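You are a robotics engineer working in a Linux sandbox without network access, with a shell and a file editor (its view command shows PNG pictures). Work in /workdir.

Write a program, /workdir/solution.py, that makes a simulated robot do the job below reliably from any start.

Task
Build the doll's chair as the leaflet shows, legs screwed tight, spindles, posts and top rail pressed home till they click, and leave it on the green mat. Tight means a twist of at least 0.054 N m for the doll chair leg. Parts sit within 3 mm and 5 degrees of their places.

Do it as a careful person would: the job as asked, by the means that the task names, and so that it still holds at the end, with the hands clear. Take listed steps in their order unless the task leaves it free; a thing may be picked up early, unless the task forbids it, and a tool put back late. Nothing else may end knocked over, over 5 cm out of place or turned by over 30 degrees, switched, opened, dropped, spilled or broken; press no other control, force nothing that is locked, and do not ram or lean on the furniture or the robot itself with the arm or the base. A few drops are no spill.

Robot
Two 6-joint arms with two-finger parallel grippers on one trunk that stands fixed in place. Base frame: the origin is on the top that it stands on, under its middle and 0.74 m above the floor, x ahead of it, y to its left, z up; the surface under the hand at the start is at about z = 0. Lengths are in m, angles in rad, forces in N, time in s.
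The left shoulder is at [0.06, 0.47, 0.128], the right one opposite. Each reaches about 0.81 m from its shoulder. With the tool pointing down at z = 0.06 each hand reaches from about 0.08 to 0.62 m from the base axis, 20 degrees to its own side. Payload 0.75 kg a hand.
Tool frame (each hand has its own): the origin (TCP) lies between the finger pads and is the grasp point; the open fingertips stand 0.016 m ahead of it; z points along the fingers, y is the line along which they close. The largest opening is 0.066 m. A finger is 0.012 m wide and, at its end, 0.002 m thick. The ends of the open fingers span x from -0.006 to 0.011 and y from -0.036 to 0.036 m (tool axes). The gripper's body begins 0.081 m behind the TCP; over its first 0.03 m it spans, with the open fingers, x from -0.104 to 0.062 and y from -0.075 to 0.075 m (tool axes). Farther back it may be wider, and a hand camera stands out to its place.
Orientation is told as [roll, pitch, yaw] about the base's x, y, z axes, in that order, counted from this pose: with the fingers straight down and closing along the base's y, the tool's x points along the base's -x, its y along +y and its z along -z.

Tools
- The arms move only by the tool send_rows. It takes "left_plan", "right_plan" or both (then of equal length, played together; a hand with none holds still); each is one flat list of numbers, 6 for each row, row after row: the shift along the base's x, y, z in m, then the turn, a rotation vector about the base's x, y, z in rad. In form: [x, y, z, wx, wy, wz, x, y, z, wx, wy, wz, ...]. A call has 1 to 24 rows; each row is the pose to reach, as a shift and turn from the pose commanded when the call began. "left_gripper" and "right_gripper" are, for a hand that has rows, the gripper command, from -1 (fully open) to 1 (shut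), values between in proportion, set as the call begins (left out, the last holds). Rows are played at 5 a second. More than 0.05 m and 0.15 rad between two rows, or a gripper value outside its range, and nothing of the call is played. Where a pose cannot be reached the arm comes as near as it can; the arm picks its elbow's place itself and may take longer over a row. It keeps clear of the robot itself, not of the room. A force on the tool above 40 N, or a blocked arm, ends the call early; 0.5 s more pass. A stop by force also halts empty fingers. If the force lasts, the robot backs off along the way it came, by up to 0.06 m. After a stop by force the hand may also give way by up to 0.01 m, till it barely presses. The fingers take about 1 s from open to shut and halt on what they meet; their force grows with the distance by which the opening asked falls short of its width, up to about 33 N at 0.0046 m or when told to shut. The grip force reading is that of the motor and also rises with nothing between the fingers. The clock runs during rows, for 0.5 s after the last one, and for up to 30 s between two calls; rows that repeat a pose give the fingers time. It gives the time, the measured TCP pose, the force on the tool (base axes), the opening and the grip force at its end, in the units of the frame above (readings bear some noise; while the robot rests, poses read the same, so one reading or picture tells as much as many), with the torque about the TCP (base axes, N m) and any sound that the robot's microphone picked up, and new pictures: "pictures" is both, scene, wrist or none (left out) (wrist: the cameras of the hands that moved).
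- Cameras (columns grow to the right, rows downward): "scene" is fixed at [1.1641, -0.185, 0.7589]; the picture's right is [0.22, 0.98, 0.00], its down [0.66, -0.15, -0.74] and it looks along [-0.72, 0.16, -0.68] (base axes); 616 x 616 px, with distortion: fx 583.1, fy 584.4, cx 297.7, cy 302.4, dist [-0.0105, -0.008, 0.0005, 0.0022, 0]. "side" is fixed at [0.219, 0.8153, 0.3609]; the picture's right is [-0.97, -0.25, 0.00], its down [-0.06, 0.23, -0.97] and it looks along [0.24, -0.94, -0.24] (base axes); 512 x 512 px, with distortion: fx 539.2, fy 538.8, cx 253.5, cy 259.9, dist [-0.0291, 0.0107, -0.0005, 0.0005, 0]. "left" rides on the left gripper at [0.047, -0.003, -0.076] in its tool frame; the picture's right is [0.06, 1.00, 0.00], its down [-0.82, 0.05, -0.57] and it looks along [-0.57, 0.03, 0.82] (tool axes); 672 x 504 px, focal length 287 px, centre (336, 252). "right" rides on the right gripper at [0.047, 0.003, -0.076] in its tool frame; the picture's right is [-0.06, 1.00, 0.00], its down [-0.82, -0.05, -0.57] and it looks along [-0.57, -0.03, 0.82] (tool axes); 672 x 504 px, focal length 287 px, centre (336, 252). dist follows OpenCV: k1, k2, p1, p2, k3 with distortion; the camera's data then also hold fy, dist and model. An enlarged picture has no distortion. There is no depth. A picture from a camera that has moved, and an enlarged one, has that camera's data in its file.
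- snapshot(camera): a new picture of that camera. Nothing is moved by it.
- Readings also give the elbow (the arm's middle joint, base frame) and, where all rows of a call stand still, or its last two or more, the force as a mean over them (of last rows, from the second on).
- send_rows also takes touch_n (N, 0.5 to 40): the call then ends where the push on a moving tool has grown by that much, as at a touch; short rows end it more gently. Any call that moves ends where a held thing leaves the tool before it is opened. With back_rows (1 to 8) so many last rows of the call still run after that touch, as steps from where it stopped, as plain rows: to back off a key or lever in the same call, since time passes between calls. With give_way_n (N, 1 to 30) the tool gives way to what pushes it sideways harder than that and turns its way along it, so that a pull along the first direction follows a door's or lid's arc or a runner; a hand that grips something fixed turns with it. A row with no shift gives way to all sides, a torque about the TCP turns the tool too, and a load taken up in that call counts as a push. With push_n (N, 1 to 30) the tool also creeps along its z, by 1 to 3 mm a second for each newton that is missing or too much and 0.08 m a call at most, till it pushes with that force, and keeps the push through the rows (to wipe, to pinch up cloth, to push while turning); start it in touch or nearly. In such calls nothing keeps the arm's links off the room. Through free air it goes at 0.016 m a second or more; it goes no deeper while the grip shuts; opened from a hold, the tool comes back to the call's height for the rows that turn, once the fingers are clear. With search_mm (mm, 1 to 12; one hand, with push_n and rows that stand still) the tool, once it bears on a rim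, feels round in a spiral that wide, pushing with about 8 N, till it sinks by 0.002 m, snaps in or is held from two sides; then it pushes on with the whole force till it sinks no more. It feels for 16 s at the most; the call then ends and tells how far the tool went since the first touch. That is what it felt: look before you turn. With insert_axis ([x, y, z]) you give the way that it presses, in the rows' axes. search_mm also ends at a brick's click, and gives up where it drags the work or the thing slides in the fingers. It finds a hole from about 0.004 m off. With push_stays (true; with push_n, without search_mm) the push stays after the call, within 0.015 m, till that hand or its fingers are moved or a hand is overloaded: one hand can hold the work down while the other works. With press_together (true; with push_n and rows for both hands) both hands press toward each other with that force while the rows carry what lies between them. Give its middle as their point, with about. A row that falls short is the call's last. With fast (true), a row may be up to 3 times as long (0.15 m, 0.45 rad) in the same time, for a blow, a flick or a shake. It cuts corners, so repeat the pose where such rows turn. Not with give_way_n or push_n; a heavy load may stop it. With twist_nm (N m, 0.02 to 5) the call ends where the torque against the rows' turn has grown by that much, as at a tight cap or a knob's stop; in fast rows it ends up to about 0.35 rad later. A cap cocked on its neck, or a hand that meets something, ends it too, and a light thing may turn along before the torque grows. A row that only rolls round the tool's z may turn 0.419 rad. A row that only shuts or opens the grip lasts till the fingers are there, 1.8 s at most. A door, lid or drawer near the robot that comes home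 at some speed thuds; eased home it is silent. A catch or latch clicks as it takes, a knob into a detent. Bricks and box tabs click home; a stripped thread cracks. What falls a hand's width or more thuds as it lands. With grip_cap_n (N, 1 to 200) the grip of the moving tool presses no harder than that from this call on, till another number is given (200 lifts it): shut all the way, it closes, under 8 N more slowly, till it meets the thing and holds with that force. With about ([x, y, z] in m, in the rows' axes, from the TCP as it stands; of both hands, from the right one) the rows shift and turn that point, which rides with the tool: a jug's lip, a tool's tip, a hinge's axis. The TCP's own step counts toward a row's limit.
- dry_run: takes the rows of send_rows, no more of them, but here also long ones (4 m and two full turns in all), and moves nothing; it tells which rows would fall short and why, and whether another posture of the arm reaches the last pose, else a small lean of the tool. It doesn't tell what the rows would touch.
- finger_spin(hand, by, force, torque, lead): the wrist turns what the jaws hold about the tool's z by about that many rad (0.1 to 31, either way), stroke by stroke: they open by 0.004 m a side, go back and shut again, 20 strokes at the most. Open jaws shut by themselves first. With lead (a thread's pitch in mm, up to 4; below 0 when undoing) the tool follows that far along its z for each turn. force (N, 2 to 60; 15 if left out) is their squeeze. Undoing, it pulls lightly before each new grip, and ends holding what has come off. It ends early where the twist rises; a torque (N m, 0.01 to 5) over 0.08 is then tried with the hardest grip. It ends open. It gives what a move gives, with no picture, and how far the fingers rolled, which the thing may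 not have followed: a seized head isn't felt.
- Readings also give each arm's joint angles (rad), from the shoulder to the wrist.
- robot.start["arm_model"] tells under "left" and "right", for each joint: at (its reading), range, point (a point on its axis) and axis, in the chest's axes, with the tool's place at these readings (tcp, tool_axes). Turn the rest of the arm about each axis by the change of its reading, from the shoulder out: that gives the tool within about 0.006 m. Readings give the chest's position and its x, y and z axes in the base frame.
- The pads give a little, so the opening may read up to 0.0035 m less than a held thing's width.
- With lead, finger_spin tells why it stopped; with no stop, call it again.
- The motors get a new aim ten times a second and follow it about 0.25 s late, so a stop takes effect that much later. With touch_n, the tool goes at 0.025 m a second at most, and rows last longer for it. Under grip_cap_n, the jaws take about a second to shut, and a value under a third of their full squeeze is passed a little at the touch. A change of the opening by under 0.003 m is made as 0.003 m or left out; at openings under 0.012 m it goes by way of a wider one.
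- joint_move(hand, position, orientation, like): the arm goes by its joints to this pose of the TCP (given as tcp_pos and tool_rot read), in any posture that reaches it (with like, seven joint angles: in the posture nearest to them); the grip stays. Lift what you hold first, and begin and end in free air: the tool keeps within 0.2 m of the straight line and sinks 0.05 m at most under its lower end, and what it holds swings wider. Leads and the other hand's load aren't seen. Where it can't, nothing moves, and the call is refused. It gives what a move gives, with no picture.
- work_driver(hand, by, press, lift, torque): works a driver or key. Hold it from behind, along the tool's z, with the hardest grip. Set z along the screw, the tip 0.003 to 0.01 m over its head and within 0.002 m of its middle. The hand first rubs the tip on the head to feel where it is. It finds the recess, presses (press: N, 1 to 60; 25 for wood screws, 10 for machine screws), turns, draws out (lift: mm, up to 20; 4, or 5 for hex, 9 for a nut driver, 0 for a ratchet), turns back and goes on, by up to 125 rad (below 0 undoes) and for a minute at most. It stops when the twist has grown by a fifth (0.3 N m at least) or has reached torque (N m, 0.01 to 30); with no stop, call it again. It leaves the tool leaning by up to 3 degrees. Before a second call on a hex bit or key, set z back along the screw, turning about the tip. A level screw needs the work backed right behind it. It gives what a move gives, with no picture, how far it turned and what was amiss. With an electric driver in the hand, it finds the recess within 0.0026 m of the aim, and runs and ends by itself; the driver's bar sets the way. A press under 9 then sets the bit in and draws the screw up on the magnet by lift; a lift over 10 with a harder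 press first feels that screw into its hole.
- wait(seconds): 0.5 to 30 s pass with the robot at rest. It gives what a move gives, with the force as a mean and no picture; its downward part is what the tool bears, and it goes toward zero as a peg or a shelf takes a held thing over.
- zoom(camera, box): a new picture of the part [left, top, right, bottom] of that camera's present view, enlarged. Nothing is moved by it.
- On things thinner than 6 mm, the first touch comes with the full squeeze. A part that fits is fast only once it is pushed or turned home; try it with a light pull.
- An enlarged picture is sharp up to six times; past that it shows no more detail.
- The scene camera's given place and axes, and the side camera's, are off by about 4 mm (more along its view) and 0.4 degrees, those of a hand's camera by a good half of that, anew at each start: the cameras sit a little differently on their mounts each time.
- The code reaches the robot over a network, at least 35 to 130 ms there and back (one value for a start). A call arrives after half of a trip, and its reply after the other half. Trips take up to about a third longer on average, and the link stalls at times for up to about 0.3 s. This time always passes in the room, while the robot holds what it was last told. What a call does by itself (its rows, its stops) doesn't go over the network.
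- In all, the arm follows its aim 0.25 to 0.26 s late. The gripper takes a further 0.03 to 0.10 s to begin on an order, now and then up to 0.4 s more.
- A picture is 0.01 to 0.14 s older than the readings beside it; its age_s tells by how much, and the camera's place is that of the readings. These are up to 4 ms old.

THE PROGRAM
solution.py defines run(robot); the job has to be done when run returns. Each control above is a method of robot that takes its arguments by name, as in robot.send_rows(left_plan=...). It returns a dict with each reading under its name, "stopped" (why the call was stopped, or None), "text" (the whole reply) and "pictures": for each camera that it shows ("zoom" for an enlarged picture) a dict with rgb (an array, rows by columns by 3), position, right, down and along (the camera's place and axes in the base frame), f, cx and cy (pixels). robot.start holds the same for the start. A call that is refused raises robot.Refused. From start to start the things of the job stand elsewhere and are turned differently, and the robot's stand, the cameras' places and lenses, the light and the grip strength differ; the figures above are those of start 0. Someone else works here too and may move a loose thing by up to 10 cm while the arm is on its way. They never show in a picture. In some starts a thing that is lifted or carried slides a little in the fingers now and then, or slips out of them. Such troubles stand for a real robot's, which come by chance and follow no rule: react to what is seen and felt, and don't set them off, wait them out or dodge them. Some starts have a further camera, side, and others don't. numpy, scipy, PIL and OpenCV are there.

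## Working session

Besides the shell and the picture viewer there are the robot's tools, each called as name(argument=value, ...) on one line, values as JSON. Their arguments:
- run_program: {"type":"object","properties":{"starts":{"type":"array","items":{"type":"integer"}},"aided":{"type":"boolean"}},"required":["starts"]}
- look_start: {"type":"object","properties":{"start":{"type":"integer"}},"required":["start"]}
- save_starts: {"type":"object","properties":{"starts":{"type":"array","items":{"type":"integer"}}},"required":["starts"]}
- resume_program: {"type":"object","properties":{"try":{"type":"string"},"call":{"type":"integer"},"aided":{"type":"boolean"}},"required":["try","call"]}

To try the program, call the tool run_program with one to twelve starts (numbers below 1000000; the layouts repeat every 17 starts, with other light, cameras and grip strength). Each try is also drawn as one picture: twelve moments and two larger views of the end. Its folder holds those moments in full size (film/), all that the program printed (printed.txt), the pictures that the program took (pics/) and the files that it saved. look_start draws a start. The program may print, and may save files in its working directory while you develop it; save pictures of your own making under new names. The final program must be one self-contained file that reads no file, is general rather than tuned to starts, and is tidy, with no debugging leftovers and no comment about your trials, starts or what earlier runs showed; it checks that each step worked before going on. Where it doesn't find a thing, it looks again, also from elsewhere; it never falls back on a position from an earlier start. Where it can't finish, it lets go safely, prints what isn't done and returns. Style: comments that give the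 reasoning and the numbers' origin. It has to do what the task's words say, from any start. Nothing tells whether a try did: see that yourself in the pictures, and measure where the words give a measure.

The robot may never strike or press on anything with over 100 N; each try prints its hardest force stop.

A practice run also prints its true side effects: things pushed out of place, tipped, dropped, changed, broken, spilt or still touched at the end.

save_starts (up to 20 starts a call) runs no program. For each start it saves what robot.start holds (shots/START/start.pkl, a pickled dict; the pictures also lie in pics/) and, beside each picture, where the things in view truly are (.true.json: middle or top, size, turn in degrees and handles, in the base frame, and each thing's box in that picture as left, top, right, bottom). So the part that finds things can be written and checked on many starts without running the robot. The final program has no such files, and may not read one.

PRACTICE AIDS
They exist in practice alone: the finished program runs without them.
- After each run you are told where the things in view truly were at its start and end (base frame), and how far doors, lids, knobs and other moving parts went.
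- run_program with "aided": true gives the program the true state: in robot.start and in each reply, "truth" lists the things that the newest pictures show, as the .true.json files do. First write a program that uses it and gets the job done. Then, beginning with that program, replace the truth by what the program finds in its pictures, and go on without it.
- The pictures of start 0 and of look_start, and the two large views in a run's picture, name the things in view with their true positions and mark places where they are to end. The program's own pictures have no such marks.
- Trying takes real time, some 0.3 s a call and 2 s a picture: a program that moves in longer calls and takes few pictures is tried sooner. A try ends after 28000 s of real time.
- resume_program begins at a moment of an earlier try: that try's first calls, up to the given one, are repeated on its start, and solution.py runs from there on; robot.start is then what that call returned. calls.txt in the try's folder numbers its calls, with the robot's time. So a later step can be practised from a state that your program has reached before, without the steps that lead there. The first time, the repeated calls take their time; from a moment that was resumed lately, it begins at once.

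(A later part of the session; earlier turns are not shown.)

```bash
cd /workdir && cat src/a_geom.py src/b_arm.py src/c_move.py
```

```text
import collections
import copy
import functools
import itertools

import cv2
import numpy as np
from scipy.optimize import least_squares
from scipy.spatial.transform import Rotation

EX, EY, EZ = np.eye(3)
DOWN = np.diag([-1.0, 1.0, -1.0])  # tool axes at roll = pitch = yaw = 0


class Trouble(Exception):
    """A step could not be done or did not pass its check."""


# ---------------------------------------------------------------- geometry

def unit(v):
    v = np.asarray(v, float)
    return v / np.maximum(np.linalg.norm(v, axis=-1, keepdims=True), 1e-12)


def norm(v):
    return float(np.linalg.norm(v))


def wrap(angle):
    return (angle + np.pi) % (2 * np.pi) - np.pi


def rot(vector):
    return cv2.Rodrigues(np.array(vector, float).reshape(3))[0]


def rotvec(matrix):
    return Rotation.from_matrix(matrix).as_rotvec()


def pose(position=(0, 0, 0), axes=None):
    T = np.zeros(np.shape(position)[:-1] + (4, 4)) + np.eye(4)
    T[..., :3, 3] = position
    if axes is not None:
        T[..., :3, :3] = axes
    return T


def inv(T):
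    return pose(-T[:3, :3].T @ T[:3, 3], T[:3, :3].T)


def apply(T, points):
    return np.asarray(points, float) @ T[:3, :3].T + T[:3, 3]


def shifted(T, shift):
    return pose(T[:3, 3] + shift, T[:3, :3])


def turned(T, vector, about):
    """T turned by a rotation vector about a point, both in base axes."""
    R = rot(vector)
    return pose(about + R @ (T[:3, 3] - about), R @ T[:3, :3])


def difference(A, B):
    """Shift and turn (base axes) that lead from pose B to pose A."""
    return np.r_[A[:3, 3] - B[:3, 3], rotvec(A[:3, :3] @ B[:3, :3].T)]


def stepped(T, step):
    return pose(T[:3, 3] + step[:3], rot(step[3:]) @ T[:3, :3])


def between(a, b):
    """Rotation vector of the shortest turn from direction a to direction b."""
    axis = np.cross(a, b)
    return unit(axis) * np.arctan2(norm(axis), np.dot(a, b))


def heading(v):
    return float(np.arctan2(v[1], v[0]))


def level(angle):
    return np.array([np.cos(angle), np.sin(angle), 0.0])


def tool_axes(towards, tilt=0.0, roll=0.0):
    """Fingers leaning by tilt from straight down to the heading; they close level at roll 0."""
    return rot(EZ * towards) @ rot(-EY * tilt) @ DOWN @ rot(EZ * roll)


def turns(angles, axis):
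    """Stack of rotation matrices about base axis 1 (y) or 2 (z)."""
    i, j = (2, 0) if axis == 1 else (0, 1)
    R = np.zeros(np.shape(angles) + (3, 3))
    R[..., axis, axis] = 1
    R[..., i, i] = R[..., j, j] = np.cos(angles)
    R[..., j, i] = np.sin(angles)
    R[..., i, j] = -np.sin(angles)
    return R


# ---------------------------------------------------------------- obstacles
# Each obstacle is a function from points (..., 3) to their distance from it.

def capsule(a, b, radius):
    a, b = np.array(a, float), np.array(b, float)

    def distance(p):
        t = np.clip((p - a) @ (b - a) / max(np.dot(b - a, b - a), 1e-12), 0, 1)
        return np.linalg.norm(p - a - t[..., None] * (b - a), axis=-1) - radius
    return distance


def block(T, size):
    back, half = inv(T), np.array(size) / 2

    def distance(p):
        d = np.abs(apply(back, p)) - half
        return np.linalg.norm(np.maximum(d, 0), axis=-1) + np.minimum(d.max(-1), 0)
    return distance


def balls(rows):
    centres, radii = rows[:, :3], rows[:, 3]

    def distance(p):
        square = (p * p).sum(-1)[..., None] - 2 * p @ centres.T + (centres * centres).sum(-1)
        return (np.sqrt(np.maximum(square, 0)) - radii).min(-1)
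    return distance


def beads(a, b, radius, count):
    """Rows of x, y, z, radius along a line."""
    return np.c_[np.linspace(a, b, count), np.full(count, radius)]


# ---------------------------------------------------------------- the arms

JOINTS = [0, 1, 3, 4, 5, 6]  # the third of the seven readings is a dummy
ELBOW_OFFSET = 0.0596        # the elbow stands this far ahead of the upper arm's line


# Balls that fill the links and the hand, each in its own frame; the outlines are from side views.
UPPER_ARM = np.vstack([beads((0, 0, 0.1), (0, 0, 0.25), 0.031, 9), [(0.03, 0, 0.295, 0.048), (0.06, 0, 0.3, 0.033)]])
FOREARM = np.vstack([beads((0, 0, 0.03), (0, 0, 0.15), 0.026, 6), beads((0, 0, 0.18), (0, 0, 0.27), 0.036, 4)])
PALM = np.vstack([beads((0, -0.056, -0.093), (0, 0.056, -0.093), 0.028, 5),          # finger rail
                  beads((0, 0, -0.125), (0, 0, -0.2), 0.036, 3),                     # wrist
                  beads((-0.09, -0.008, -0.117), (-0.09, 0.008, -0.117), 0.033, 2),  # block on a stalk
                  [(-0.048, 0, -0.12, 0.018), (0.047, 0, -0.08, 0.016)]])            # stalk, camera
FINGERTIP = 0.016


def finger_balls(opening):
    sections = ((0.011, 0.003, 0.002, 0.003), (0.0, 0.006, 0.005, 0.005), (-0.014, 0.01, 0.01, 0.008),
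                (-0.032, 0.013, 0.016, 0.012), (-0.056, 0.013, 0.017, 0.013))
    return np.array([(i * x, j * (opening / 2 + out), z, radius)
                     for z, x, out, radius in sections for i in (-1, 1) for j in (-1, 1)])


@functools.cache
def finger_skin(opening):
    """Points on the two wedges, close enough together that no rod passes between them."""
    points = []
    for back in np.arange(0, 0.07, 0.005):
        half, thick = min(0.006 + 0.34 * back, 0.025), min(0.002 + 0.49 * back, 0.027)
        across, out = (np.linspace(0, 1, int(size / 0.006) + 2) for size in (2 * half, thick))
        rim = [(u, v) for u in across for v in out if u in (0, 1) or v in (0, 1)]
        points += [(half * (2 * u - 1), j * (opening / 2 + thick * v), FINGERTIP - back) for u, v in rim for j in (-1, 1)]
    return np.array(points)


class Kinematics:
    """Closed-form model of one arm. Joint vectors are [heading, shoulder, elbow, forearm roll,
    wrist pitch, wrist roll], the left arm's mirrored readings turned to the right arm's signs."""

    def __init__(self, start, side):
        model = start["arm_model"][side]
        points = np.array(model["point"]) + start["chest position"]
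        self.signs = np.array([-1, 1, 1, -1, 1, -1]) if side == "left" else np.ones(6)
        self.shoulder, self.stand, self.zeros = points[1], np.eye(3), np.zeros(6)
        self.upper = norm(points[3] - points[1])
        self.fore = norm(points[5] - points[3])
        self.hand = norm(np.add(model["tcp"], start["chest position"]) - points[5])
        self.bend = np.arcsin(ELBOW_OFFSET / self.upper)
        limits = np.sort(np.array(model["range"])[JOINTS] * self.signs[:, None], axis=1)
        self.low, self.high = limits[:, 0] + 0.06, limits[:, 1] - 0.06
        # Nearly stretched, the elbow has to swing widely for a millimetre of reach.
        self.low[2] = self.bend + 0.22
        self.low[4] = 0.2  # a straight wrist is singular

    def frames(self, q):
        """Axes of the upper arm, forearm and tool and places of elbow, wrist and TCP."""
        q = np.asarray(q, float) + self.zeros
        waist = self.stand @ turns(q[..., 0], 2)
        upper = waist @ turns(q[..., 1], 1)
        fore = waist @ turns(q[..., 1] + q[..., 2], 1)
        tool = fore @ turns(q[..., 3], 2) @ turns(q[..., 4], 1) @ turns(q[..., 5], 2)
        elbow = self.shoulder + upper @ (self.upper * np.array([np.sin(self.bend), 0, np.cos(self.bend)]))
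        wrist = elbow + self.fore * fore[..., 2]
        return upper, fore, tool, elbow, wrist, wrist + self.hand * tool[..., 2]

    def forward(self, q):
        _, _, tool, _, _, tcp = self.frames(q)
        return pose(tcp, tool)

    def jacobian(self, q, point):
        """Shift of a point that rides with the tool, and the tool's turn, for each joint (6 x 6)."""
        upper, fore, tool, elbow, wrist, _ = self.frames(q)
        pitch = fore @ turns(q[3] + self.zeros[3], 2)
        axes = np.array([self.stand[:, 2], upper[:, 1], fore[:, 1], fore[:, 2], pitch[:, 1], tool[:, 2]])
        levers = point - np.array([self.shoulder, self.shoulder, elbow, wrist, wrist, wrist])
        return np.c_[np.cross(axes, levers), axes].T

    def solutions(self, T):
        """Both wrist postures (elbow up) for a tool pose, limits not checked."""
        wrist = (T[:3, 3] - self.hand * T[:3, 2] - self.shoulder) @ self.stand
        reach = norm(wrist)
        cosine = (reach ** 2 - self.upper ** 2 - self.fore ** 2) / (2 * self.upper * self.fore)
        if abs(cosine) > 1:
            return []
        fold = np.arccos(cosine)
        lean = np.arccos(wrist[2] / reach) - np.arctan2(self.fore * np.sin(fold), self.upper + self.fore * cosine)
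        arm = [heading(wrist), lean - self.bend, fold + self.bend]
        W = (self.stand @ turns(arm[0], 2) @ turns(lean + fold, 1)).T @ T[:3, :3]
        roll, spin = np.arctan2(W[1, 2], W[0, 2]), np.arctan2(W[2, 1], -W[2, 0])
        pitch = np.arccos(np.clip(W[2, 2], -1, 1))
        return [wrap(np.array(arm + hand) - self.zeros)
                for hand in ([roll, pitch, spin], [roll + np.pi, -pitch, spin + np.pi])]

    def inverse(self, T, near):
        """The posture for a tool pose that continues from near, or None."""
        found = self.solutions(T)
        return min(found, key=lambda q: norm(q - near)) if found else None

    def room(self, q):
        """How far the joints are from their limits."""
        return min(np.min(q - self.low), np.min(self.high - q))

    def posture(self, T):
        """The working posture (wrist bent down) for a tool pose, or None."""
        found = self.solutions(T)
        return found[0] if found and self.room(found[0]) > 0 else None

    def body(self, q, tool_balls):
        """Centres (..., n, 3) and radii (n) of balls that fill the arm and its hand."""
        upper, fore, tool, elbow, _, tcp = self.frames(q)
        links = ((upper, self.shoulder, UPPER_ARM), (fore, elbow, FOREARM), (tool, tcp, tool_balls))
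        centres = [np.asarray(at)[..., None, :] + b[:, :3] @ np.swapaxes(R, -1, -2) for R, at, b in links]
        return np.concatenate(centres, axis=-2), np.concatenate([b[:, 3] for _, _, b in links])


STICKY = np.array([0, 1, 1, 0, 0, 0], bool)  # shoulder and elbow have a wide friction band
STIFFNESS = np.array([150, 300, 300, 55, 55, 10])  # N m / rad, from pressing on the table


class Arm(Kinematics):
    """One arm with its camera. Its poses are the true ones, as far as they are calibrated;
    self.motors is the model by which the robot reads and commands."""

    # Spread of the errors: joint zeros, the foot's place and lean, the camera's place and axes.
    SPREAD = np.r_[0.015, 0.01, 0.01, [0.05] * 3, [0.005] * 3, [0.008] * 2, [0.002] * 3, [0.003] * 3]

    def __init__(self, cell, side):
        start = cell.robot.start
        super().__init__(start, side)
        self.cell, self.name, self.motors = cell, side, Kinematics(start, side)
        self.read(start)
        self.given_mount = inv(self.motors.forward(self.q)) @ camera_pose(start["pictures"][side])
        self.correct(np.zeros(len(self.SPREAD)))
        self.lens = Picture(start["pictures"][side], self)
        self.aim = None               # commanded joints
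        self.way = np.ones(6)         # the way each joint last moved
        self.bias = np.zeros((2, 6))  # lag beyond the model's, moving down and up
        self.unloaded = self.bias

    def correct(self, errors):
        self.errors = errors
        self.zeros, self.shoulder = errors[:6], self.motors.shoulder + errors[6:9]
        self.stand = rot([errors[9], errors[10], 0])
        self.mount = self.given_mount @ stepped(np.eye(4), errors[11:])

    def stance(self, given):
        """The posture in which a picture with that given camera pose was taken."""
        q = self.motors.inverse(given @ inv(self.given_mount), self.q)
        return self.q if q is None or np.abs(q - self.q).max() > 0.03 else q

    def camera(self, q=None):
        return self.forward(self.q if q is None else q) @ self.mount

    def read(self, reply):
        side = self.name
        if side + "_tcp_pos" not in reply:
            return
        axes = Rotation.from_euler("xyz", reply[side + "_tool_rot"]).as_matrix() @ DOWN
        coarse = np.array(reply[side + "_joint angles"])[JOINTS] * self.signs
        fine = self.motors.inverse(pose(reply[side + "_tcp_pos"], axes), coarse)
        # The joint readings come in steps of 1.5 mrad; the tool's pose is read more finely.
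        self.q = fine if fine is not None and np.abs(fine - coarse).max() < 0.03 else coarse
        self.opening = reply[side + "_gripper_width"]
        self.squeeze = reply[side + "_grasp_force"]
        self.force = np.array(reply[side + "_contact_force"])
        self.twist = float(np.dot(reply[side + "_wrist_torque"], axes[:, 2]))

    @property
    def T(self):
        return self.forward(self.q)

    @property
    def hand_balls(self):
        """Balls of the hand and of what it holds (tool frame)."""
        back = inv(self.T)
        load = [part.balls(back @ part.T) for part in self.cell.parts if part.rides_with(self)]
        return np.vstack([PALM, finger_balls(self.opening)] + load)

    def lag(self, q, way):
        """How far the joints rest from their aim: they sag under gravity, and friction holds them
        back by a band that grows with the load (figures from moving each joint to and fro)."""
        _, fore, tool, _, wrist, _ = self.frames(q)
        reach = norm((wrist - self.shoulder)[:2])
        hand = -self.jacobian(q, wrist + tool[:, 2])[2, 3:5]
        sag = np.r_[0, 0.038 * reach, 0.009 * norm(fore[:2, 2]), 0.01 * hand, 0]
        band = np.r_[0.001, 0.028 * reach, 0.007, 0, 0, 0]
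        return sag - band * way + self.bias[(way > 0).astype(int), range(6)]

    def swing(self, q):
        """Go by the joints; this also fixes the commanded pose anew."""
        T = self.motors.forward(q)
        like = np.insert(q * self.signs, 2, 0.0)
        self.cell.call("joint_move", hand=self.name, position=T[:3, 3].tolist(), like=like.tolist(),
                       orientation=Rotation.from_matrix(T[:3, :3] @ DOWN).as_euler("xyz").tolist())
        self.aim = np.array(q)

    def command(self, aims, **options):
        """Send commanded postures as rows, 24 to a call, with more between those too far apart."""
        rows = [self.aim]
        for aim in aims:
            step = difference(self.motors.forward(aim), self.motors.forward(rows[-1]))
            count = int(max(norm(step[:3]) / 0.045, norm(step[3:]) / 0.135)) + 1
            rows += list(np.linspace(rows[-1], aim, count + 1)[1:])
        for first in range(1, len(rows), 24):
            start, part = self.motors.forward(self.aim), rows[first:first + 24]
            plan = np.concatenate([difference(self.motors.forward(q), start) for q in part])
            reply = self.send(plan, part[-1], **options)
        return reply

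    def send(self, plan, aim, **options):
        reply = self.cell.call("send_rows", **{self.name + "_plan": plan.tolist()}, **options)
        self.aim = self.q if reply["stopped"] else aim  # a stop makes the measured pose the commanded one
        if reply["stopped"]:
            raise Trouble(f"the {self.name} arm {reply['stopped']}")
        return reply

    def follow(self, postures, free=True, **options):
        """Pass through postures, commanding ahead of them by the lag that each joint will have.
        After a move through free air the lag that is left improves the model."""
        aims, last = [], self.q
        for q in postures:
            moved = np.abs(q - last) > 0.0007
            self.way = np.where(moved, np.sign(q - last), self.way)
            last = np.where(moved, q, last)
            aims.append(q - self.lag(q, self.way))
        if free:
            # The robot ignores steps under about 1 mm and 5 mrad. A last step that stays inside
            # the shoulder's friction band moves nothing, but makes it take up the exact aim.
            aims += [aims[-1] - [0, 0.008 * self.way[1], 0, 0, 0, 0], aims[-1]]
        reply = self.command(aims, **options)
        if free:
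            left = self.q - self.aim - self.lag(self.q, self.way)
            self.bias[(self.way > 0).astype(int), range(6)] += left * STICKY
            self.bias += left * [0.6, 0, 0, 0.4, 0.4, 0.4]  # these scatter by 2 mrad: average them
        return reply

    def settle(self, T, point=(0, 0, 0), tolerance=0.0006, tries=12):
        """Correct until a point of the tool frame is where the pose T has it; gives the level miss."""
        for attempt in range(tries + 1):
            at = apply(self.T, point)
            miss = np.r_[apply(T, point) - at, difference(T, self.T)[3:]]
            near = abs(miss[2]) < 2 * tolerance and norm(miss[3:]) < 0.012
            if attempt == tries or near and norm(miss[:2]) < tolerance:
                return norm(miss[:2])
            # The last bit is left to the joints that do not stick.
            used = ~STICKY if near and norm(miss[:2]) < 0.002 else np.ones(6, bool)
            weights = np.array([1, 1, 0.3, 0.04, 0.04, 0.04])
            step = np.linalg.lstsq(self.jacobian(self.q, at) * used * weights[:, None], miss * weights, rcond=1e-4)[0]
            self.follow([self.q + step])

    def relax(self):
        """Aim at the middle of the friction bands: from their edges the joints creep by up to 10 mm."""
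        middle = (self.lag(self.q, np.ones(6)) + self.lag(self.q, -np.ones(6))) / 2
        self.command([np.where(STICKY, self.q - middle, self.aim)])

    def jaws(self, opening, force=200):
        """Options of a move that opens the fingers to a width, or shuts them (0) with a force."""
        return {self.name + "_gripper": float(np.clip(1 - opening / 0.033, -1, 1)), "grip_cap_n": force}

    def grip(self, opening, force=200, rows=4):
        return self.command([self.aim] * rows, **self.jaws(opening, force))

    def lean(self, point, force):
        """Change of the aim at which the springy joints push with a force at a point."""
        return self.jacobian(self.q, point)[:3].T @ force / STIFFNESS

    def roll(self, angle):
        """Turn the wrist's last joint alone, which may go 0.419 rad a row."""
        count, axis = int(abs(angle) / 0.41) + 1, self.motors.forward(self.aim)[:3, 2]
        plan = np.concatenate([np.r_[0, 0, 0, axis * angle * (i + 1) / count] for i in range(count)])
        self.send(plan, self.aim + np.eye(6)[5] * angle)

    def spaced(self, corners, speed=1.0):
        """Postures along a path through corners, eased at both ends and inside a row's limits."""
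        fine = np.vstack([np.linspace(a, b, 20, endpoint=False) for a, b in zip(corners, corners[1:])] + [corners[-1]])
        _, _, tool, _, _, tcp = self.frames(fine)
        cost = np.max([np.linalg.norm(np.diff(tcp, axis=0), axis=1) / 0.03,
                       np.linalg.norm(np.diff(tool, axis=0), axis=(1, 2)) / np.sqrt(2) / 0.095,
                       np.abs(np.diff(fine, axis=0)).max(1) / 0.12], axis=0)
        run = np.r_[0, np.cumsum(cost + 1e-9)]
        t = np.linspace(0, 1, int(np.ceil(run[-1] / speed)) + 1)[1:]
        at = (t - 0.45 * np.sin(2 * np.pi * t) / (2 * np.pi)) * run[-1]
        return list(np.stack([np.interp(at, run, fine[:, j]) for j in range(6)], axis=1))

    def straight(self, A, B, near, step=0.005):
        """Postures on the straight way from pose A (left out) to pose B, or None if out of reach."""
        gap, postures = difference(B, A), []
        count = int(max(norm(gap[:3]), 0.2 * norm(gap[3:])) / step) + 1
        for share in np.linspace(0, 1, count + 1)[1:]:
            q = self.inverse(stepped(A, share * gap), near)
            if q is None or self.room(q) < -0.05 or np.abs(q - near).max() > 0.5:
                return None
            postures.append(q)
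            near = q
        return postures

    def glide(self, poses, step=0.005, **options):
        """Go straight to a tool pose, or through several, by that step a row."""
        postures, last = [self.q], self.T
        for T in np.reshape(poses, (-1, 4, 4)):
            more, last = self.straight(last, T, postures[-1], step), T
            if more is None:
                raise Trouble(f"the {self.name} arm cannot reach that far")
            postures += more
        return self.follow(postures[1:], **options)

    def clearance(self, q, obstacles, hand):
        """Least gap between the obstacles and the arm at postures q (..., 6), with those hand balls."""
        centres, radii = self.body(q, hand)
        return np.min([(distance(centres) - radii).min(-1) for distance in obstacles], axis=0)

    def balls(self, q=None):
        return np.column_stack(self.body(self.q if q is None else q, self.hand_balls))

    def rate(self, poses, obstacles, opening):
        """How well the arm can take tool poses in turn: 1 with ample room, 0 or less if not at all."""
        postures = []
        for T in poses:
            postures.append(self.posture(T))
            if postures[-1] is None or np.abs(postures[-1] - postures[max(len(postures) - 2, 0)]).max() > 1:
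                return -9.0
        gap = self.clearance(np.array(postures), obstacles, PALM).min() / 0.03
        if gap > 0:
            skin = np.vstack([apply(T, finger_skin(opening)) for T in poses])
            gap = min(gap, min(distance(skin).min() for distance in obstacles) / 0.008, 1)
        return gap * (0.5 + 0.5 * min(min(self.room(q) for q in postures) / 0.4, 1))

    def route(self, start, goal, obstacles, margin=0.03):
        """Corners of a joint path that keeps the margin, or near its ends as much of it as they have.
        Trees of random postures grow from both ends till they meet."""
        hand, tips, draw = self.hand_balls, np.array([start, goal]), self.cell.draw
        ends = self.clearance(tips, obstacles, hand)

        def free(a, b):
            q = np.linspace(a, b, int(np.abs(b - a).max() / 0.03) + 3)
            away = np.abs(q[:, None] - tips).max(-1)
            needed = np.minimum(margin, (ends - 0.002 + 1.3 * margin * away).min(-1))
            return all(np.all(self.clearance(q[part], obstacles, hand) >= needed[part]) for part in (slice(None, None, -6), slice(None)))

        def shortened(path):
            skip = next(i for i in range(len(path) - 1, 0, -1) if i == 1 or free(path[0], path[i]))
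            return path[:1] + (shortened(path[skip:]) if skip < len(path) - 1 else path[-1:])

        if free(start, goal):
            return [start, goal]
        trees = [[[start]], [[goal]]]
        for spread in np.linspace(0.15, 1.0, 900):
            fewest = min(trees, key=len)
            via = (start + (goal - start) * draw.uniform(-0.1, 1.1, 6) + 0.5 * spread * draw.normal(size=6) if draw.random() < 0.6
                   else fewest[draw.integers(len(fewest))][-1] + 0.15 * draw.normal(size=6))
            via, joined = np.clip(via, self.low, self.high), []
            for tree in trees if free(via, via) else ():
                for path in sorted(tree, key=lambda path: norm(path[-1] - via) + 0.2 * len(path))[:3]:
                    if free(path[-1], via):
                        tree.append(path + [via])
                        joined.append(tree[-1])
                        break
            if len(joined) == 2:
                return shortened(joined[0] + joined[1][-2::-1])
        if margin < 0.012:
            raise Trouble(f"no free way for the {self.name} arm")
        return self.route(start, goal, obstacles, margin / 2)
```

```bash
cd /workdir && cat src/d_view.py src/e_fit.py src/f_parts.py src/g_survey.py
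```

```text
# ---------------------------------------------------------------- pictures

def camera_pose(data):
    u, _, vt = np.linalg.svd(np.array([data["right"], data["down"], data["along"]], float).T)
    return pose(data["position"], u @ vt)


class FixedCamera:
    SPREAD = np.r_[0.004, 0.004, 0.008, [0.007] * 3]  # of its place and axes, as given

    def __init__(self, start, name):
        self.name, self.given = name, camera_pose(start["pictures"][name])
        self.correct(np.zeros(6))
        self.lens = Picture(start["pictures"][name], self)

    def correct(self, errors):
        self.errors = errors

    def stance(self, given):
        return None

    def camera(self, q=None):
        return self.given @ stepped(np.eye(4), self.errors)


class Picture:
    def __init__(self, data, owner):
        self.rgb = np.asarray(data["rgb"])[..., :3].astype(np.float32)
        self.owner, self.stance = owner, owner.stance(camera_pose(data))
        self.T = owner.camera(self.stance)
        self.focal = np.array([data["f"], data.get("fy", data["f"])])
        self.centre = np.array([data["cx"], data["cy"]]) - 0.5  # array indices count from a pixel's middle
        self.dist = np.array(data.get("dist", np.zeros(5)), float)
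        self.size = np.array(self.rgb.shape[1::-1])
        self.blockers = np.zeros((0, 4))  # balls of the arms, which hide what is behind them

    def shade(self):
        """Logarithm of the colours: an edge then reads alike in light and in shadow."""
        return np.log(cv2.GaussianBlur(self.rgb, (0, 0), 1.0) + 40)

    @property
    def eye(self):
        return self.T[:3, 3]

    def placed(self, T):
        """The same picture with its camera at another pose."""
        other = copy.copy(self)
        other.T = T
        return other

    def distort(self, flat):
        k1, k2, p1, p2, k3 = self.dist
        x, y = flat[..., 0], flat[..., 1]
        r = np.minimum(x * x + y * y, 1.5)
        gain = 1 + r * (k1 + r * (k2 + r * k3))
        return np.stack([x * gain + 2 * p1 * x * y + p2 * (r + 2 * x * x),
                         y * gain + 2 * p2 * x * y + p1 * (r + 2 * y * y)], axis=-1)

    def project(self, points):
        seen = apply(inv(self.T), points)
        flat = seen[..., :2] / np.maximum(seen[..., 2:], 1e-4)
        return (self.distort(flat) if self.dist.any() else flat) * self.focal + self.centre

    def rays(self, pixels):
        flat = wanted = (np.asarray(pixels, float) - self.centre) / self.focal
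        for _ in range(4):
            flat = flat + wanted - self.distort(flat)
        return unit(np.concatenate([flat, np.ones_like(flat[..., :1])], axis=-1)) @ self.T[:3, :3].T

    def at_height(self, pixels, z):
        rays = self.rays(pixels)
        return self.eye + rays * ((z - self.eye[2]) / rays[..., 2:])

    def inside(self, pixels, margin=2):
        return np.all((pixels > margin) & (pixels < self.size - 1 - margin), axis=-1)

    def pixel(self, point):
        """Width of a pixel at that point."""
        return apply(inv(self.T), point)[..., 2] / self.focal[0]


def sample(image, pixels):
    pixels = np.asarray(pixels, np.float32)
    flat = pixels.reshape(pixels.shape[0], -1, 2)
    found = cv2.remap(image, flat, None, cv2.INTER_LINEAR, borderMode=cv2.BORDER_REPLICATE)
    return found.reshape(pixels.shape[:-1] + image.shape[2:])


def peaks(score, least, apart):
    """Row and column of local maxima, the best first."""
    top = cv2.dilate(score, np.ones((2 * apart + 1,) * 2, np.uint8))
    found = np.argwhere((score >= top) & (score > least))
    return found[np.argsort(-score[tuple(found.T)])]


def find_discs(picture, plane, extent, radius):
    """Middles of round patches that are lighter and warmer than the dark paint around them, on the
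    xy plane of a pose. The picture is first redrawn as seen square to that plane."""
    warm = picture.rgb @ np.float32([1, 1, -0.9])
    warm = np.log(cv2.GaussianBlur(np.maximum(warm, 0), (0, 0), 0.8) + 25)
    cell = radius / 10
    ticks = np.arange(-extent, extent, cell)
    grid = np.stack([*np.meshgrid(ticks, ticks), np.zeros((len(ticks),) * 2)], axis=-1)
    flat = cv2.GaussianBlur(sample(warm, picture.project(apply(plane, grid))), (0, 0), 0.8)
    slope = np.stack(np.gradient(flat)[::-1], axis=-1)
    slope /= np.linalg.norm(slope, axis=-1, keepdims=True) + 0.02
    offsets = np.stack(np.meshgrid(*[np.arange(-14.0, 15)] * 2), axis=-1)
    rim = np.exp(-0.5 * (np.linalg.norm(offsets, axis=-1) - 10) ** 2)
    kernel = -unit(offsets) * (rim / rim.sum())[..., None]
    score = sum(cv2.filter2D(slope[..., i], -1, kernel[..., i]) for i in (0, 1))
    spokes = np.array([level(a) for a in np.linspace(0, 2 * np.pi, 48, endpoint=False)])
    along = radius * np.linspace(0.78, 1.3, 27)
    found = []
    for row, column in peaks(score, 0.3, 12)[:16]:
        middle = grid[row, column]
        for _ in range(2):
            pixels = picture.project(apply(plane, middle + spokes[:, None] * along[:, None]))
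            fall = np.maximum(-np.diff(sample(np.exp(warm), pixels), axis=1), 0)
            fall = np.maximum(fall - 0.5 * fall.max(1, keepdims=True), 0) + 1e-9
            edge = fall @ (along[1:] + along[:-1]) / 2 / fall.sum(1)
            # Until the camera is calibrated the redrawn disc is an ellipse.
            terms = np.c_[spokes[:, :2], np.ones(48), spokes[:, 0] * spokes[:, 1], spokes[:, 0] ** 2 - 0.5]
            weight = np.ones(48)
            for _ in range(6):
                fit = np.linalg.lstsq(terms * weight[:, None], edge * weight, rcond=None)[0]
                miss = np.abs(edge - terms @ fit) / max(0.02 * radius, 0.3 * picture.pixel(plane[:3, 3]))
                weight = 1 / (1 + miss ** 2)
            middle = middle + np.r_[fit[:2], 0]
        if np.mean(miss < 1.5) > 0.7 and picture.inside(pixels).all():
            found.append(apply(plane, middle))
    return np.reshape(found, (-1, 3))


# ---------------------------------------------------------------- outline fitting
# A shape is a list of convex solids, each its corner points and its tone (-1 dark, 1 light).

def outline(picture, solids, blockers, count=220):
    """Points on the visible outline of solids, their outward normals in the picture and tones."""
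    hulls = []
    for corners, _ in solids:
        pixels = picture.project(corners)
        order = cv2.convexHull(pixels.astype(np.float32), returnPoints=False)[:, 0]
        sides = np.roll(pixels[order], -1, axis=0) - pixels[order]
        hulls.append((corners[order], pixels[order], unit(sides[:, ::-1] * [1, -1]), np.linalg.norm(sides, axis=1)))
    spacing = max(sum(hull[3].sum() for hull in hulls) / count, 2.0)
    depths = [norm(corners.mean(0) - picture.eye) for corners, _ in solids]
    found = []
    for i, (corners, _, normals, lengths) in enumerate(hulls):
        run = np.r_[0, np.cumsum(lengths)]
        at = np.arange(spacing / 2, run[-1], spacing)
        side = np.searchsorted(run, at) - 1
        share = ((at - run[side]) / lengths[side])[:, None]
        points = corners[side] * (1 - share) + np.roll(corners, -1, axis=0)[side] * share
        pixels = picture.project(points)
        seen = picture.inside(pixels)
        for j, (_, rim, outward, _) in enumerate(hulls):
            if j != i and (solids[j][1] == solids[i][1] or depths[j] < depths[i]):
                seen &= (((pixels + normals[side])[:, None] - rim) * outward).sum(-1).max(1) > 0
        found.append(np.c_[points, normals[side], np.full(len(at), solids[i][1])][seen])
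    found = np.vstack(found)
    found = found[in_sight(picture.eye, found[:, :3], blockers)]
    return found[:, :3], found[:, 3:5], found[:, 5]


def in_sight(eye, points, blockers):
    """Which points no ball (rows of x, y, z, radius) hides from the eye."""
    centres, radii = blockers[:, :3] - eye, blockers[:, 3]
    outside = np.linalg.norm(centres, axis=1) > radii + 0.004  # a hand's camera sits inside its own ball
    centres, radii = centres[outside], radii[outside]
    along = np.clip(unit(points - eye) @ centres.T, 0, np.linalg.norm(points - eye, axis=1)[:, None])
    square = (centres * centres).sum(1) - 2 * along * (unit(points - eye) @ centres.T) + along ** 2
    return np.all(square > radii ** 2, axis=1)


def edges_across(picture, pixels, normals, tones, reach, keep=5):
    """Offsets (pixels) and strengths (0 to 1) of the clearest edges along each normal."""
    steps = np.arange(-reach - 1.0, reach + 2)
    shade = sample(picture.shade, pixels[:, None] + normals[:, None] * steps[:, None])
    slope = shade[:, 2:] - shade[:, :-2]
    size = np.linalg.norm(slope, axis=2) / np.sqrt(3)
    before, here, after = size[:, :-2], size[:, 1:-1], size[:, 2:]
    # A dark part is mostly darker than its ground, but gloss can turn that round.
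    expected = slope[:, 1:-1].sum(2) * tones[:, None] < 0
    strength = (here >= before) * (here > after) * here ** 2 / (here ** 2 + 0.1 ** 2) * np.where(expected, 1, 0.4)
    offsets = steps[2:-2] + np.clip(0.5 * (after - before) / np.maximum(2 * here - before - after, 1e-6), -1, 1)
    best = np.argsort(-strength, axis=1)[:, :keep]
    return np.take_along_axis(offsets, best, 1), np.take_along_axis(strength, best, 1)


def freedoms(T, shifts=(), spins=(), about=None):
    """Columns of shift and turn by which a pose may be off: one standard deviation each."""
    lever = T[:3, 3] - (T[:3, 3] if about is None else about)
    return np.array([np.r_[s, 0, 0, 0] for s in shifts] + [np.r_[np.cross(w, lever), w] for w in spins]).T


def fit_shape(shape, T, free, pictures):
    """The pose near T at which the shape's outline lies best on the edges of the pictures, and for
    each picture the share of the outline that found an edge."""
    draw, x = np.random.default_rng(0), np.zeros(free.shape[1])
    for stage in range(3):
        now = stepped(T, free @ x)
        solids, parts = [(apply(now, corners), tone) for corners, tone in shape], []
        for index, picture in enumerate(pictures):
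            points, normals, tones = outline(picture, solids, picture.blockers)
            if len(points) < 12:
                continue
            pixels = picture.project(points)
            moves = free[:3].T[:, None] + np.cross(free[3:].T[:, None], points - now[:3, 3])
            slopes = ((picture.project(points + 0.01 * moves) - pixels) * normals).sum(-1).T * 100
            spread = np.linalg.norm(slopes, axis=1).max()
            reach = int(6 + (2.5, 0.4, 0)[stage] * spread)
            parts.append((slopes, *edges_across(picture, pixels, normals, tones, reach),
                          np.full(len(points), max(1.5, (0.3, 0.08, 0)[stage] * spread)), np.full(len(points), index)))
        if not parts:
            return T, np.zeros(len(pictures))
        slopes, offsets, strengths, widths, source = (np.concatenate(column) for column in zip(*parts))

        def support(trials, width):
            gaps = offsets - ((trials - x) @ slopes.T)[..., None]
            return strengths * np.exp(-0.5 * (gaps / width[:, None]) ** 2)

        def best(trials, width, count):
            score = support(trials, width).max(-1).sum(-1) - 0.5 * (trials ** 2).sum(1)
            return trials[np.argsort(-score)[:count]]

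        trials = x + (1.1, 0.15, 0)[stage] * draw.normal(size=((900, 100, 1)[stage], len(x)))
        trials = best(np.vstack([x, trials]), widths, 14)
        for share in np.linspace(0, 1, 10):
            width = widths ** (1 - share) * 0.8 ** share
            weights = support(trials, width)
            weights *= weights == weights.max(-1, keepdims=True)
            weights /= width[:, None] ** 2
            normal = np.einsum("ni,tn,nj->tij", slopes, weights.sum(-1), slopes, optimize=True) + np.eye(len(x))
            trials = x + np.linalg.solve(normal, ((weights * offsets).sum(-1) @ slopes - x)[..., None])[..., 0]
        trials = best(trials, np.full(len(widths), 1.2), 1)
        hits = support(trials, np.full(len(widths), 2.0))[0].max(-1)
        x = trials[0]
    return stepped(T, free @ x), np.array([hits[source == i].sum() / max((source == i).sum(), 1) for i in range(len(pictures))])


# ---------------------------------------------------------------- the parts
# All sizes were measured in calibrated close-ups of the kit.

MAT_TOP = 0.005
SEAT_SIZE = np.array([0.1632, 0.139, 0.022])
# Seat frame: origin in its middle, y to the back, z up when the chair stands.
INSERTS = np.array([[0.058, -0.048, -0.011], [-0.058, -0.048, -0.011], [0.052, 0.04, -0.011], [-0.052, 0.04, -0.011]])
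INSERT_RADIUS = 0.007
HOLES = np.array([(x, 55 - 19 * (x / 64) ** 2, 11) for x in (-64, -42, -21, 0, 21, 42, 64)]) / 1000
HOLE_RADIUS = 0.0055  # of the mouths: 5 mm for a spindle, 6 mm for a post
ARC_RADIUS, ARC_ANGLE = 0.1186, 0.637  # the rail's middle line: its radius and half its angle
FLIPPED = rot(EX * np.pi)
ROUND = np.radians(np.arange(0, 360, 10))


def ring(radius, z, count=20):
    return np.array([radius * level(a) + z * EZ for a in np.linspace(0, 2 * np.pi, count, endpoint=False)])


def lathed(profile, tone):
    """A convex solid from pairs of height and radius in mm."""
    return np.vstack([ring(radius, z) for z, radius in profile]) / 1000, tone


class Part:
    """A thing with a pose: on the table, or riding with a parent (an arm or the seat)."""
    name, shape, beads = "", [], np.zeros((0, 4))
    spins = [0.0]  # turns about its z axis that leave it the same

    def __init__(self, T):
        self.parent, self.local = None, T

    @property
    def T(self):
        return self.local if self.parent is None else self.parent.T @ self.local

    @T.setter
    def T(self, T):
        self.local = T if self.parent is None else inv(self.parent.T) @ T

    def attach(self, parent):
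        T, self.parent = self.T, parent
        self.T = T

    def rides_with(self, other):
        return self is other or self.parent is other or isinstance(self.parent, Part) and self.parent.parent is other

    def balls(self, T=None):
        return np.c_[apply(self.T if T is None else T, self.beads[:, :3]), self.beads[:, 3]]

    def corners(self):
        return apply(self.T, np.vstack([corners for corners, _ in self.shape]))

    def obstacle(self):
        return balls(self.balls())


class Rod(Part):
    """Frame: origin at the tip that goes into the seat, z along it."""
    length = shank = girth = width = 0.0  # whole length, of the tip, greatest radius, width in the grip
    spins = ROUND

    @property
    def ends(self):
        return apply(self.T, [[0, 0, 0], [0, 0, self.length]])

    def obstacle(self):
        a, b = apply(self.T, [[0, 0, self.girth], [0, 0, self.length - self.girth / 2]])
        return capsule(a, b, self.girth)


class Leg(Rod):
    name, length, shank, girth, width = "leg", 0.132, 0.007, 0.0105, 0.0165
    shape = [lathed([(7, 9.7), (29, 10.5), (131.5, 8.3)], -1)]
    beads = beads((0, 0, 0.01), (0, 0, 0.124), 0.0105, 9)


TOP_TENON = lathed([(117, 3), (121, 3), (124, 1.4)], 1)


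class Spindle(Rod):
    name, length, shank, girth, width = "spindle", 0.124, 0.009, 0.0054, 0.008
    shape = [lathed([(9, 4.8), (49, 5.4), (117, 4.0)], -1), TOP_TENON, lathed([(0, 2.3), (1.5, 3.5), (9, 3.5)], 1)]
    beads = beads((0, 0, 0.005), (0, 0, 0.119), 0.0055, 15)


class Post(Rod):
    name, length, shank, girth, width = "post", 0.124, 0.009, 0.0074, 0.0115
    shape = [lathed([(9, 6.6), (49, 7.4), (117, 6.0)], -1), TOP_TENON, lathed([(0, 3.3), (1.5, 4.5), (9, 4.5)], 1)]
    beads = beads((0, 0, 0.007), (0, 0, 0.117), 0.0075, 12)


def seat_rim(z, inset=0.0):
    """The seat's outline: corners rounded by 42 mm at the back and 20 mm at the front."""
    half, points = SEAT_SIZE[:2] / 2, []
    for k, (signs, radius) in enumerate((((1, 1), 0.042), ((-1, 1), 0.042), ((-1, -1), 0.02), ((1, -1), 0.02))):
        middle = np.r_[(half - radius) * signs, z]
        points += [middle + (radius - inset) * level(a) for a in (k + np.linspace(0, 1, 9)) * np.pi / 2]
    return np.array(points)


class Seat(Part):
    name, width = "seat", SEAT_SIZE[2]
    shape = [(np.vstack([seat_rim(-0.011, 0.0015), seat_rim(-0.0095), seat_rim(0.0095), seat_rim(0.011, 0.0015)]), -1)]
    beads = np.vstack([beads((-x, y, 0), (x, y, 0), 0.012, 8)
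                       for x, y in zip([0.068, 0.071, 0.071, 0.071, 0.071, 0.068, 0.05], np.linspace(-0.059, 0.059, 7))])

    def obstacle(self):
        return block(self.T, SEAT_SIZE)


def on_arc(angle):
    return ARC_RADIUS * np.array([np.sin(angle), np.cos(angle) - 1, 0])


def rail_piece(*angles):
    pillar, tone = lathed([(-15, 8.2), (13, 8.2), (15, 6.2)], -1)
    return np.vstack([pillar + on_arc(angle) for angle in angles]), tone


class Rail(Part):
    """Frame: origin half way up at the top of its arc, which bulges toward y."""
    name, width, height = "rail", 0.017, 0.03
    shape = [rail_piece(a, a + ARC_ANGLE / 4) for a in np.arange(-4, 4) * ARC_ANGLE / 4]
    beads = np.array([np.r_[on_arc(a) + EZ * z, 0.009] for a in np.linspace(-ARC_ANGLE, ARC_ANGLE, 15) for z in (-0.007, 0.007)])


class Tray(Part):
    """Frame: origin under its middle; the rack stands toward -y."""
    name, width, half, floor, height = "tray", 0.005, np.array([0.125, 0.145]), 0.006, 0.016

    def obstacle(self):
        back = inv(self.T)

        def distance(p):
            p = apply(back, p)
            outside = (np.abs(p[..., :2]) - self.half).max(-1)
            rim = np.maximum(np.abs(outside + self.width / 2) - self.width / 2, p[..., 2] - self.height)
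            return np.minimum(rim, np.maximum(outside, p[..., 2] - self.floor))
        return distance


# ---------------------------------------------------------------- calibration

def upturned_seat(x, y, yaw):
    return pose([x, y, MAT_TOP + SEAT_SIZE[2] / 2], rot(EZ * yaw) @ FLIPPED)


def flat_place(T):
    return np.array([T[0, 3], T[1, 3], heading(T[:3, 0])])


def pair_up(expected, found, slip, tolerance):
    """Index pairs of expected and found points that agree after one common shift up to slip."""
    best = (0.0, np.zeros(0, int), np.zeros(0, int))
    for shift in (found[None] - expected[:, None]).reshape(-1, 3):
        gaps = np.linalg.norm((expected + shift)[:, None] - found, axis=2)
        near = np.flatnonzero(gaps.min(1) < tolerance)
        score = len(near) - gaps.min(1)[near].mean() / tolerance / 2 - norm(shift) / slip / 2
        if norm(shift) < slip and score > best[0]:
            best = (score, near, gaps.argmin(1)[near])
    return best[1:]


class Survey:
    """Fits the errors of both arms and all cameras to sightings of the seat's brass inserts."""

    def __init__(self, owners):
        self.owners, self.sightings, self.places = owners, [], []

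    def add(self, picture, points, pixels):
        """Points of the seat frame were seen at these pixels, with the seat at its latest place."""
        where = apply(upturned_seat(*self.places[-1]), points)
        # A pose reading errs by 0.15 mm and 0.5 mrad, for all points of a picture alike.
        noise = 0.15 ** 2 * np.eye(pixels.size)
        if picture.stance is not None:
            for step in np.diag([0.00015] * 3 + [0.0005] * 3):
                change = (picture.placed(stepped(picture.T, step)).project(where) - picture.project(where)).ravel()
                noise += np.outer(change, change)
        whiten = np.linalg.inv(np.linalg.cholesky(noise))
        self.sightings.append((picture, points, pixels, whiten, len(self.places) - 1))

    def misses(self):
        seats = [upturned_seat(*place) for place in self.places]
        return [whiten @ (p.placed(p.owner.camera(p.stance)).project(apply(seats[k], points)) - pixels).ravel()
                for p, points, pixels, whiten, k in self.sightings]

    def solve(self, rounds):
        cuts = np.cumsum([len(owner.SPREAD) for owner in self.owners])

        def residuals(x):
            *errors, places = np.split(x, cuts)
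            for owner, part in zip(self.owners, errors):
                owner.correct(part * owner.SPREAD)
            self.places = list(places.reshape(-1, 3) * 0.01)
            miss = np.concatenate(self.misses())
            return np.r_[miss / (1 + (miss / 3) ** 2) ** 0.25, x[:cuts[-1]]]

        x = np.concatenate([owner.errors / owner.SPREAD for owner in self.owners] + [np.ravel(self.places) / 0.01])
        residuals(least_squares(residuals, x, max_nfev=rounds, x_scale=100.0).x)
```

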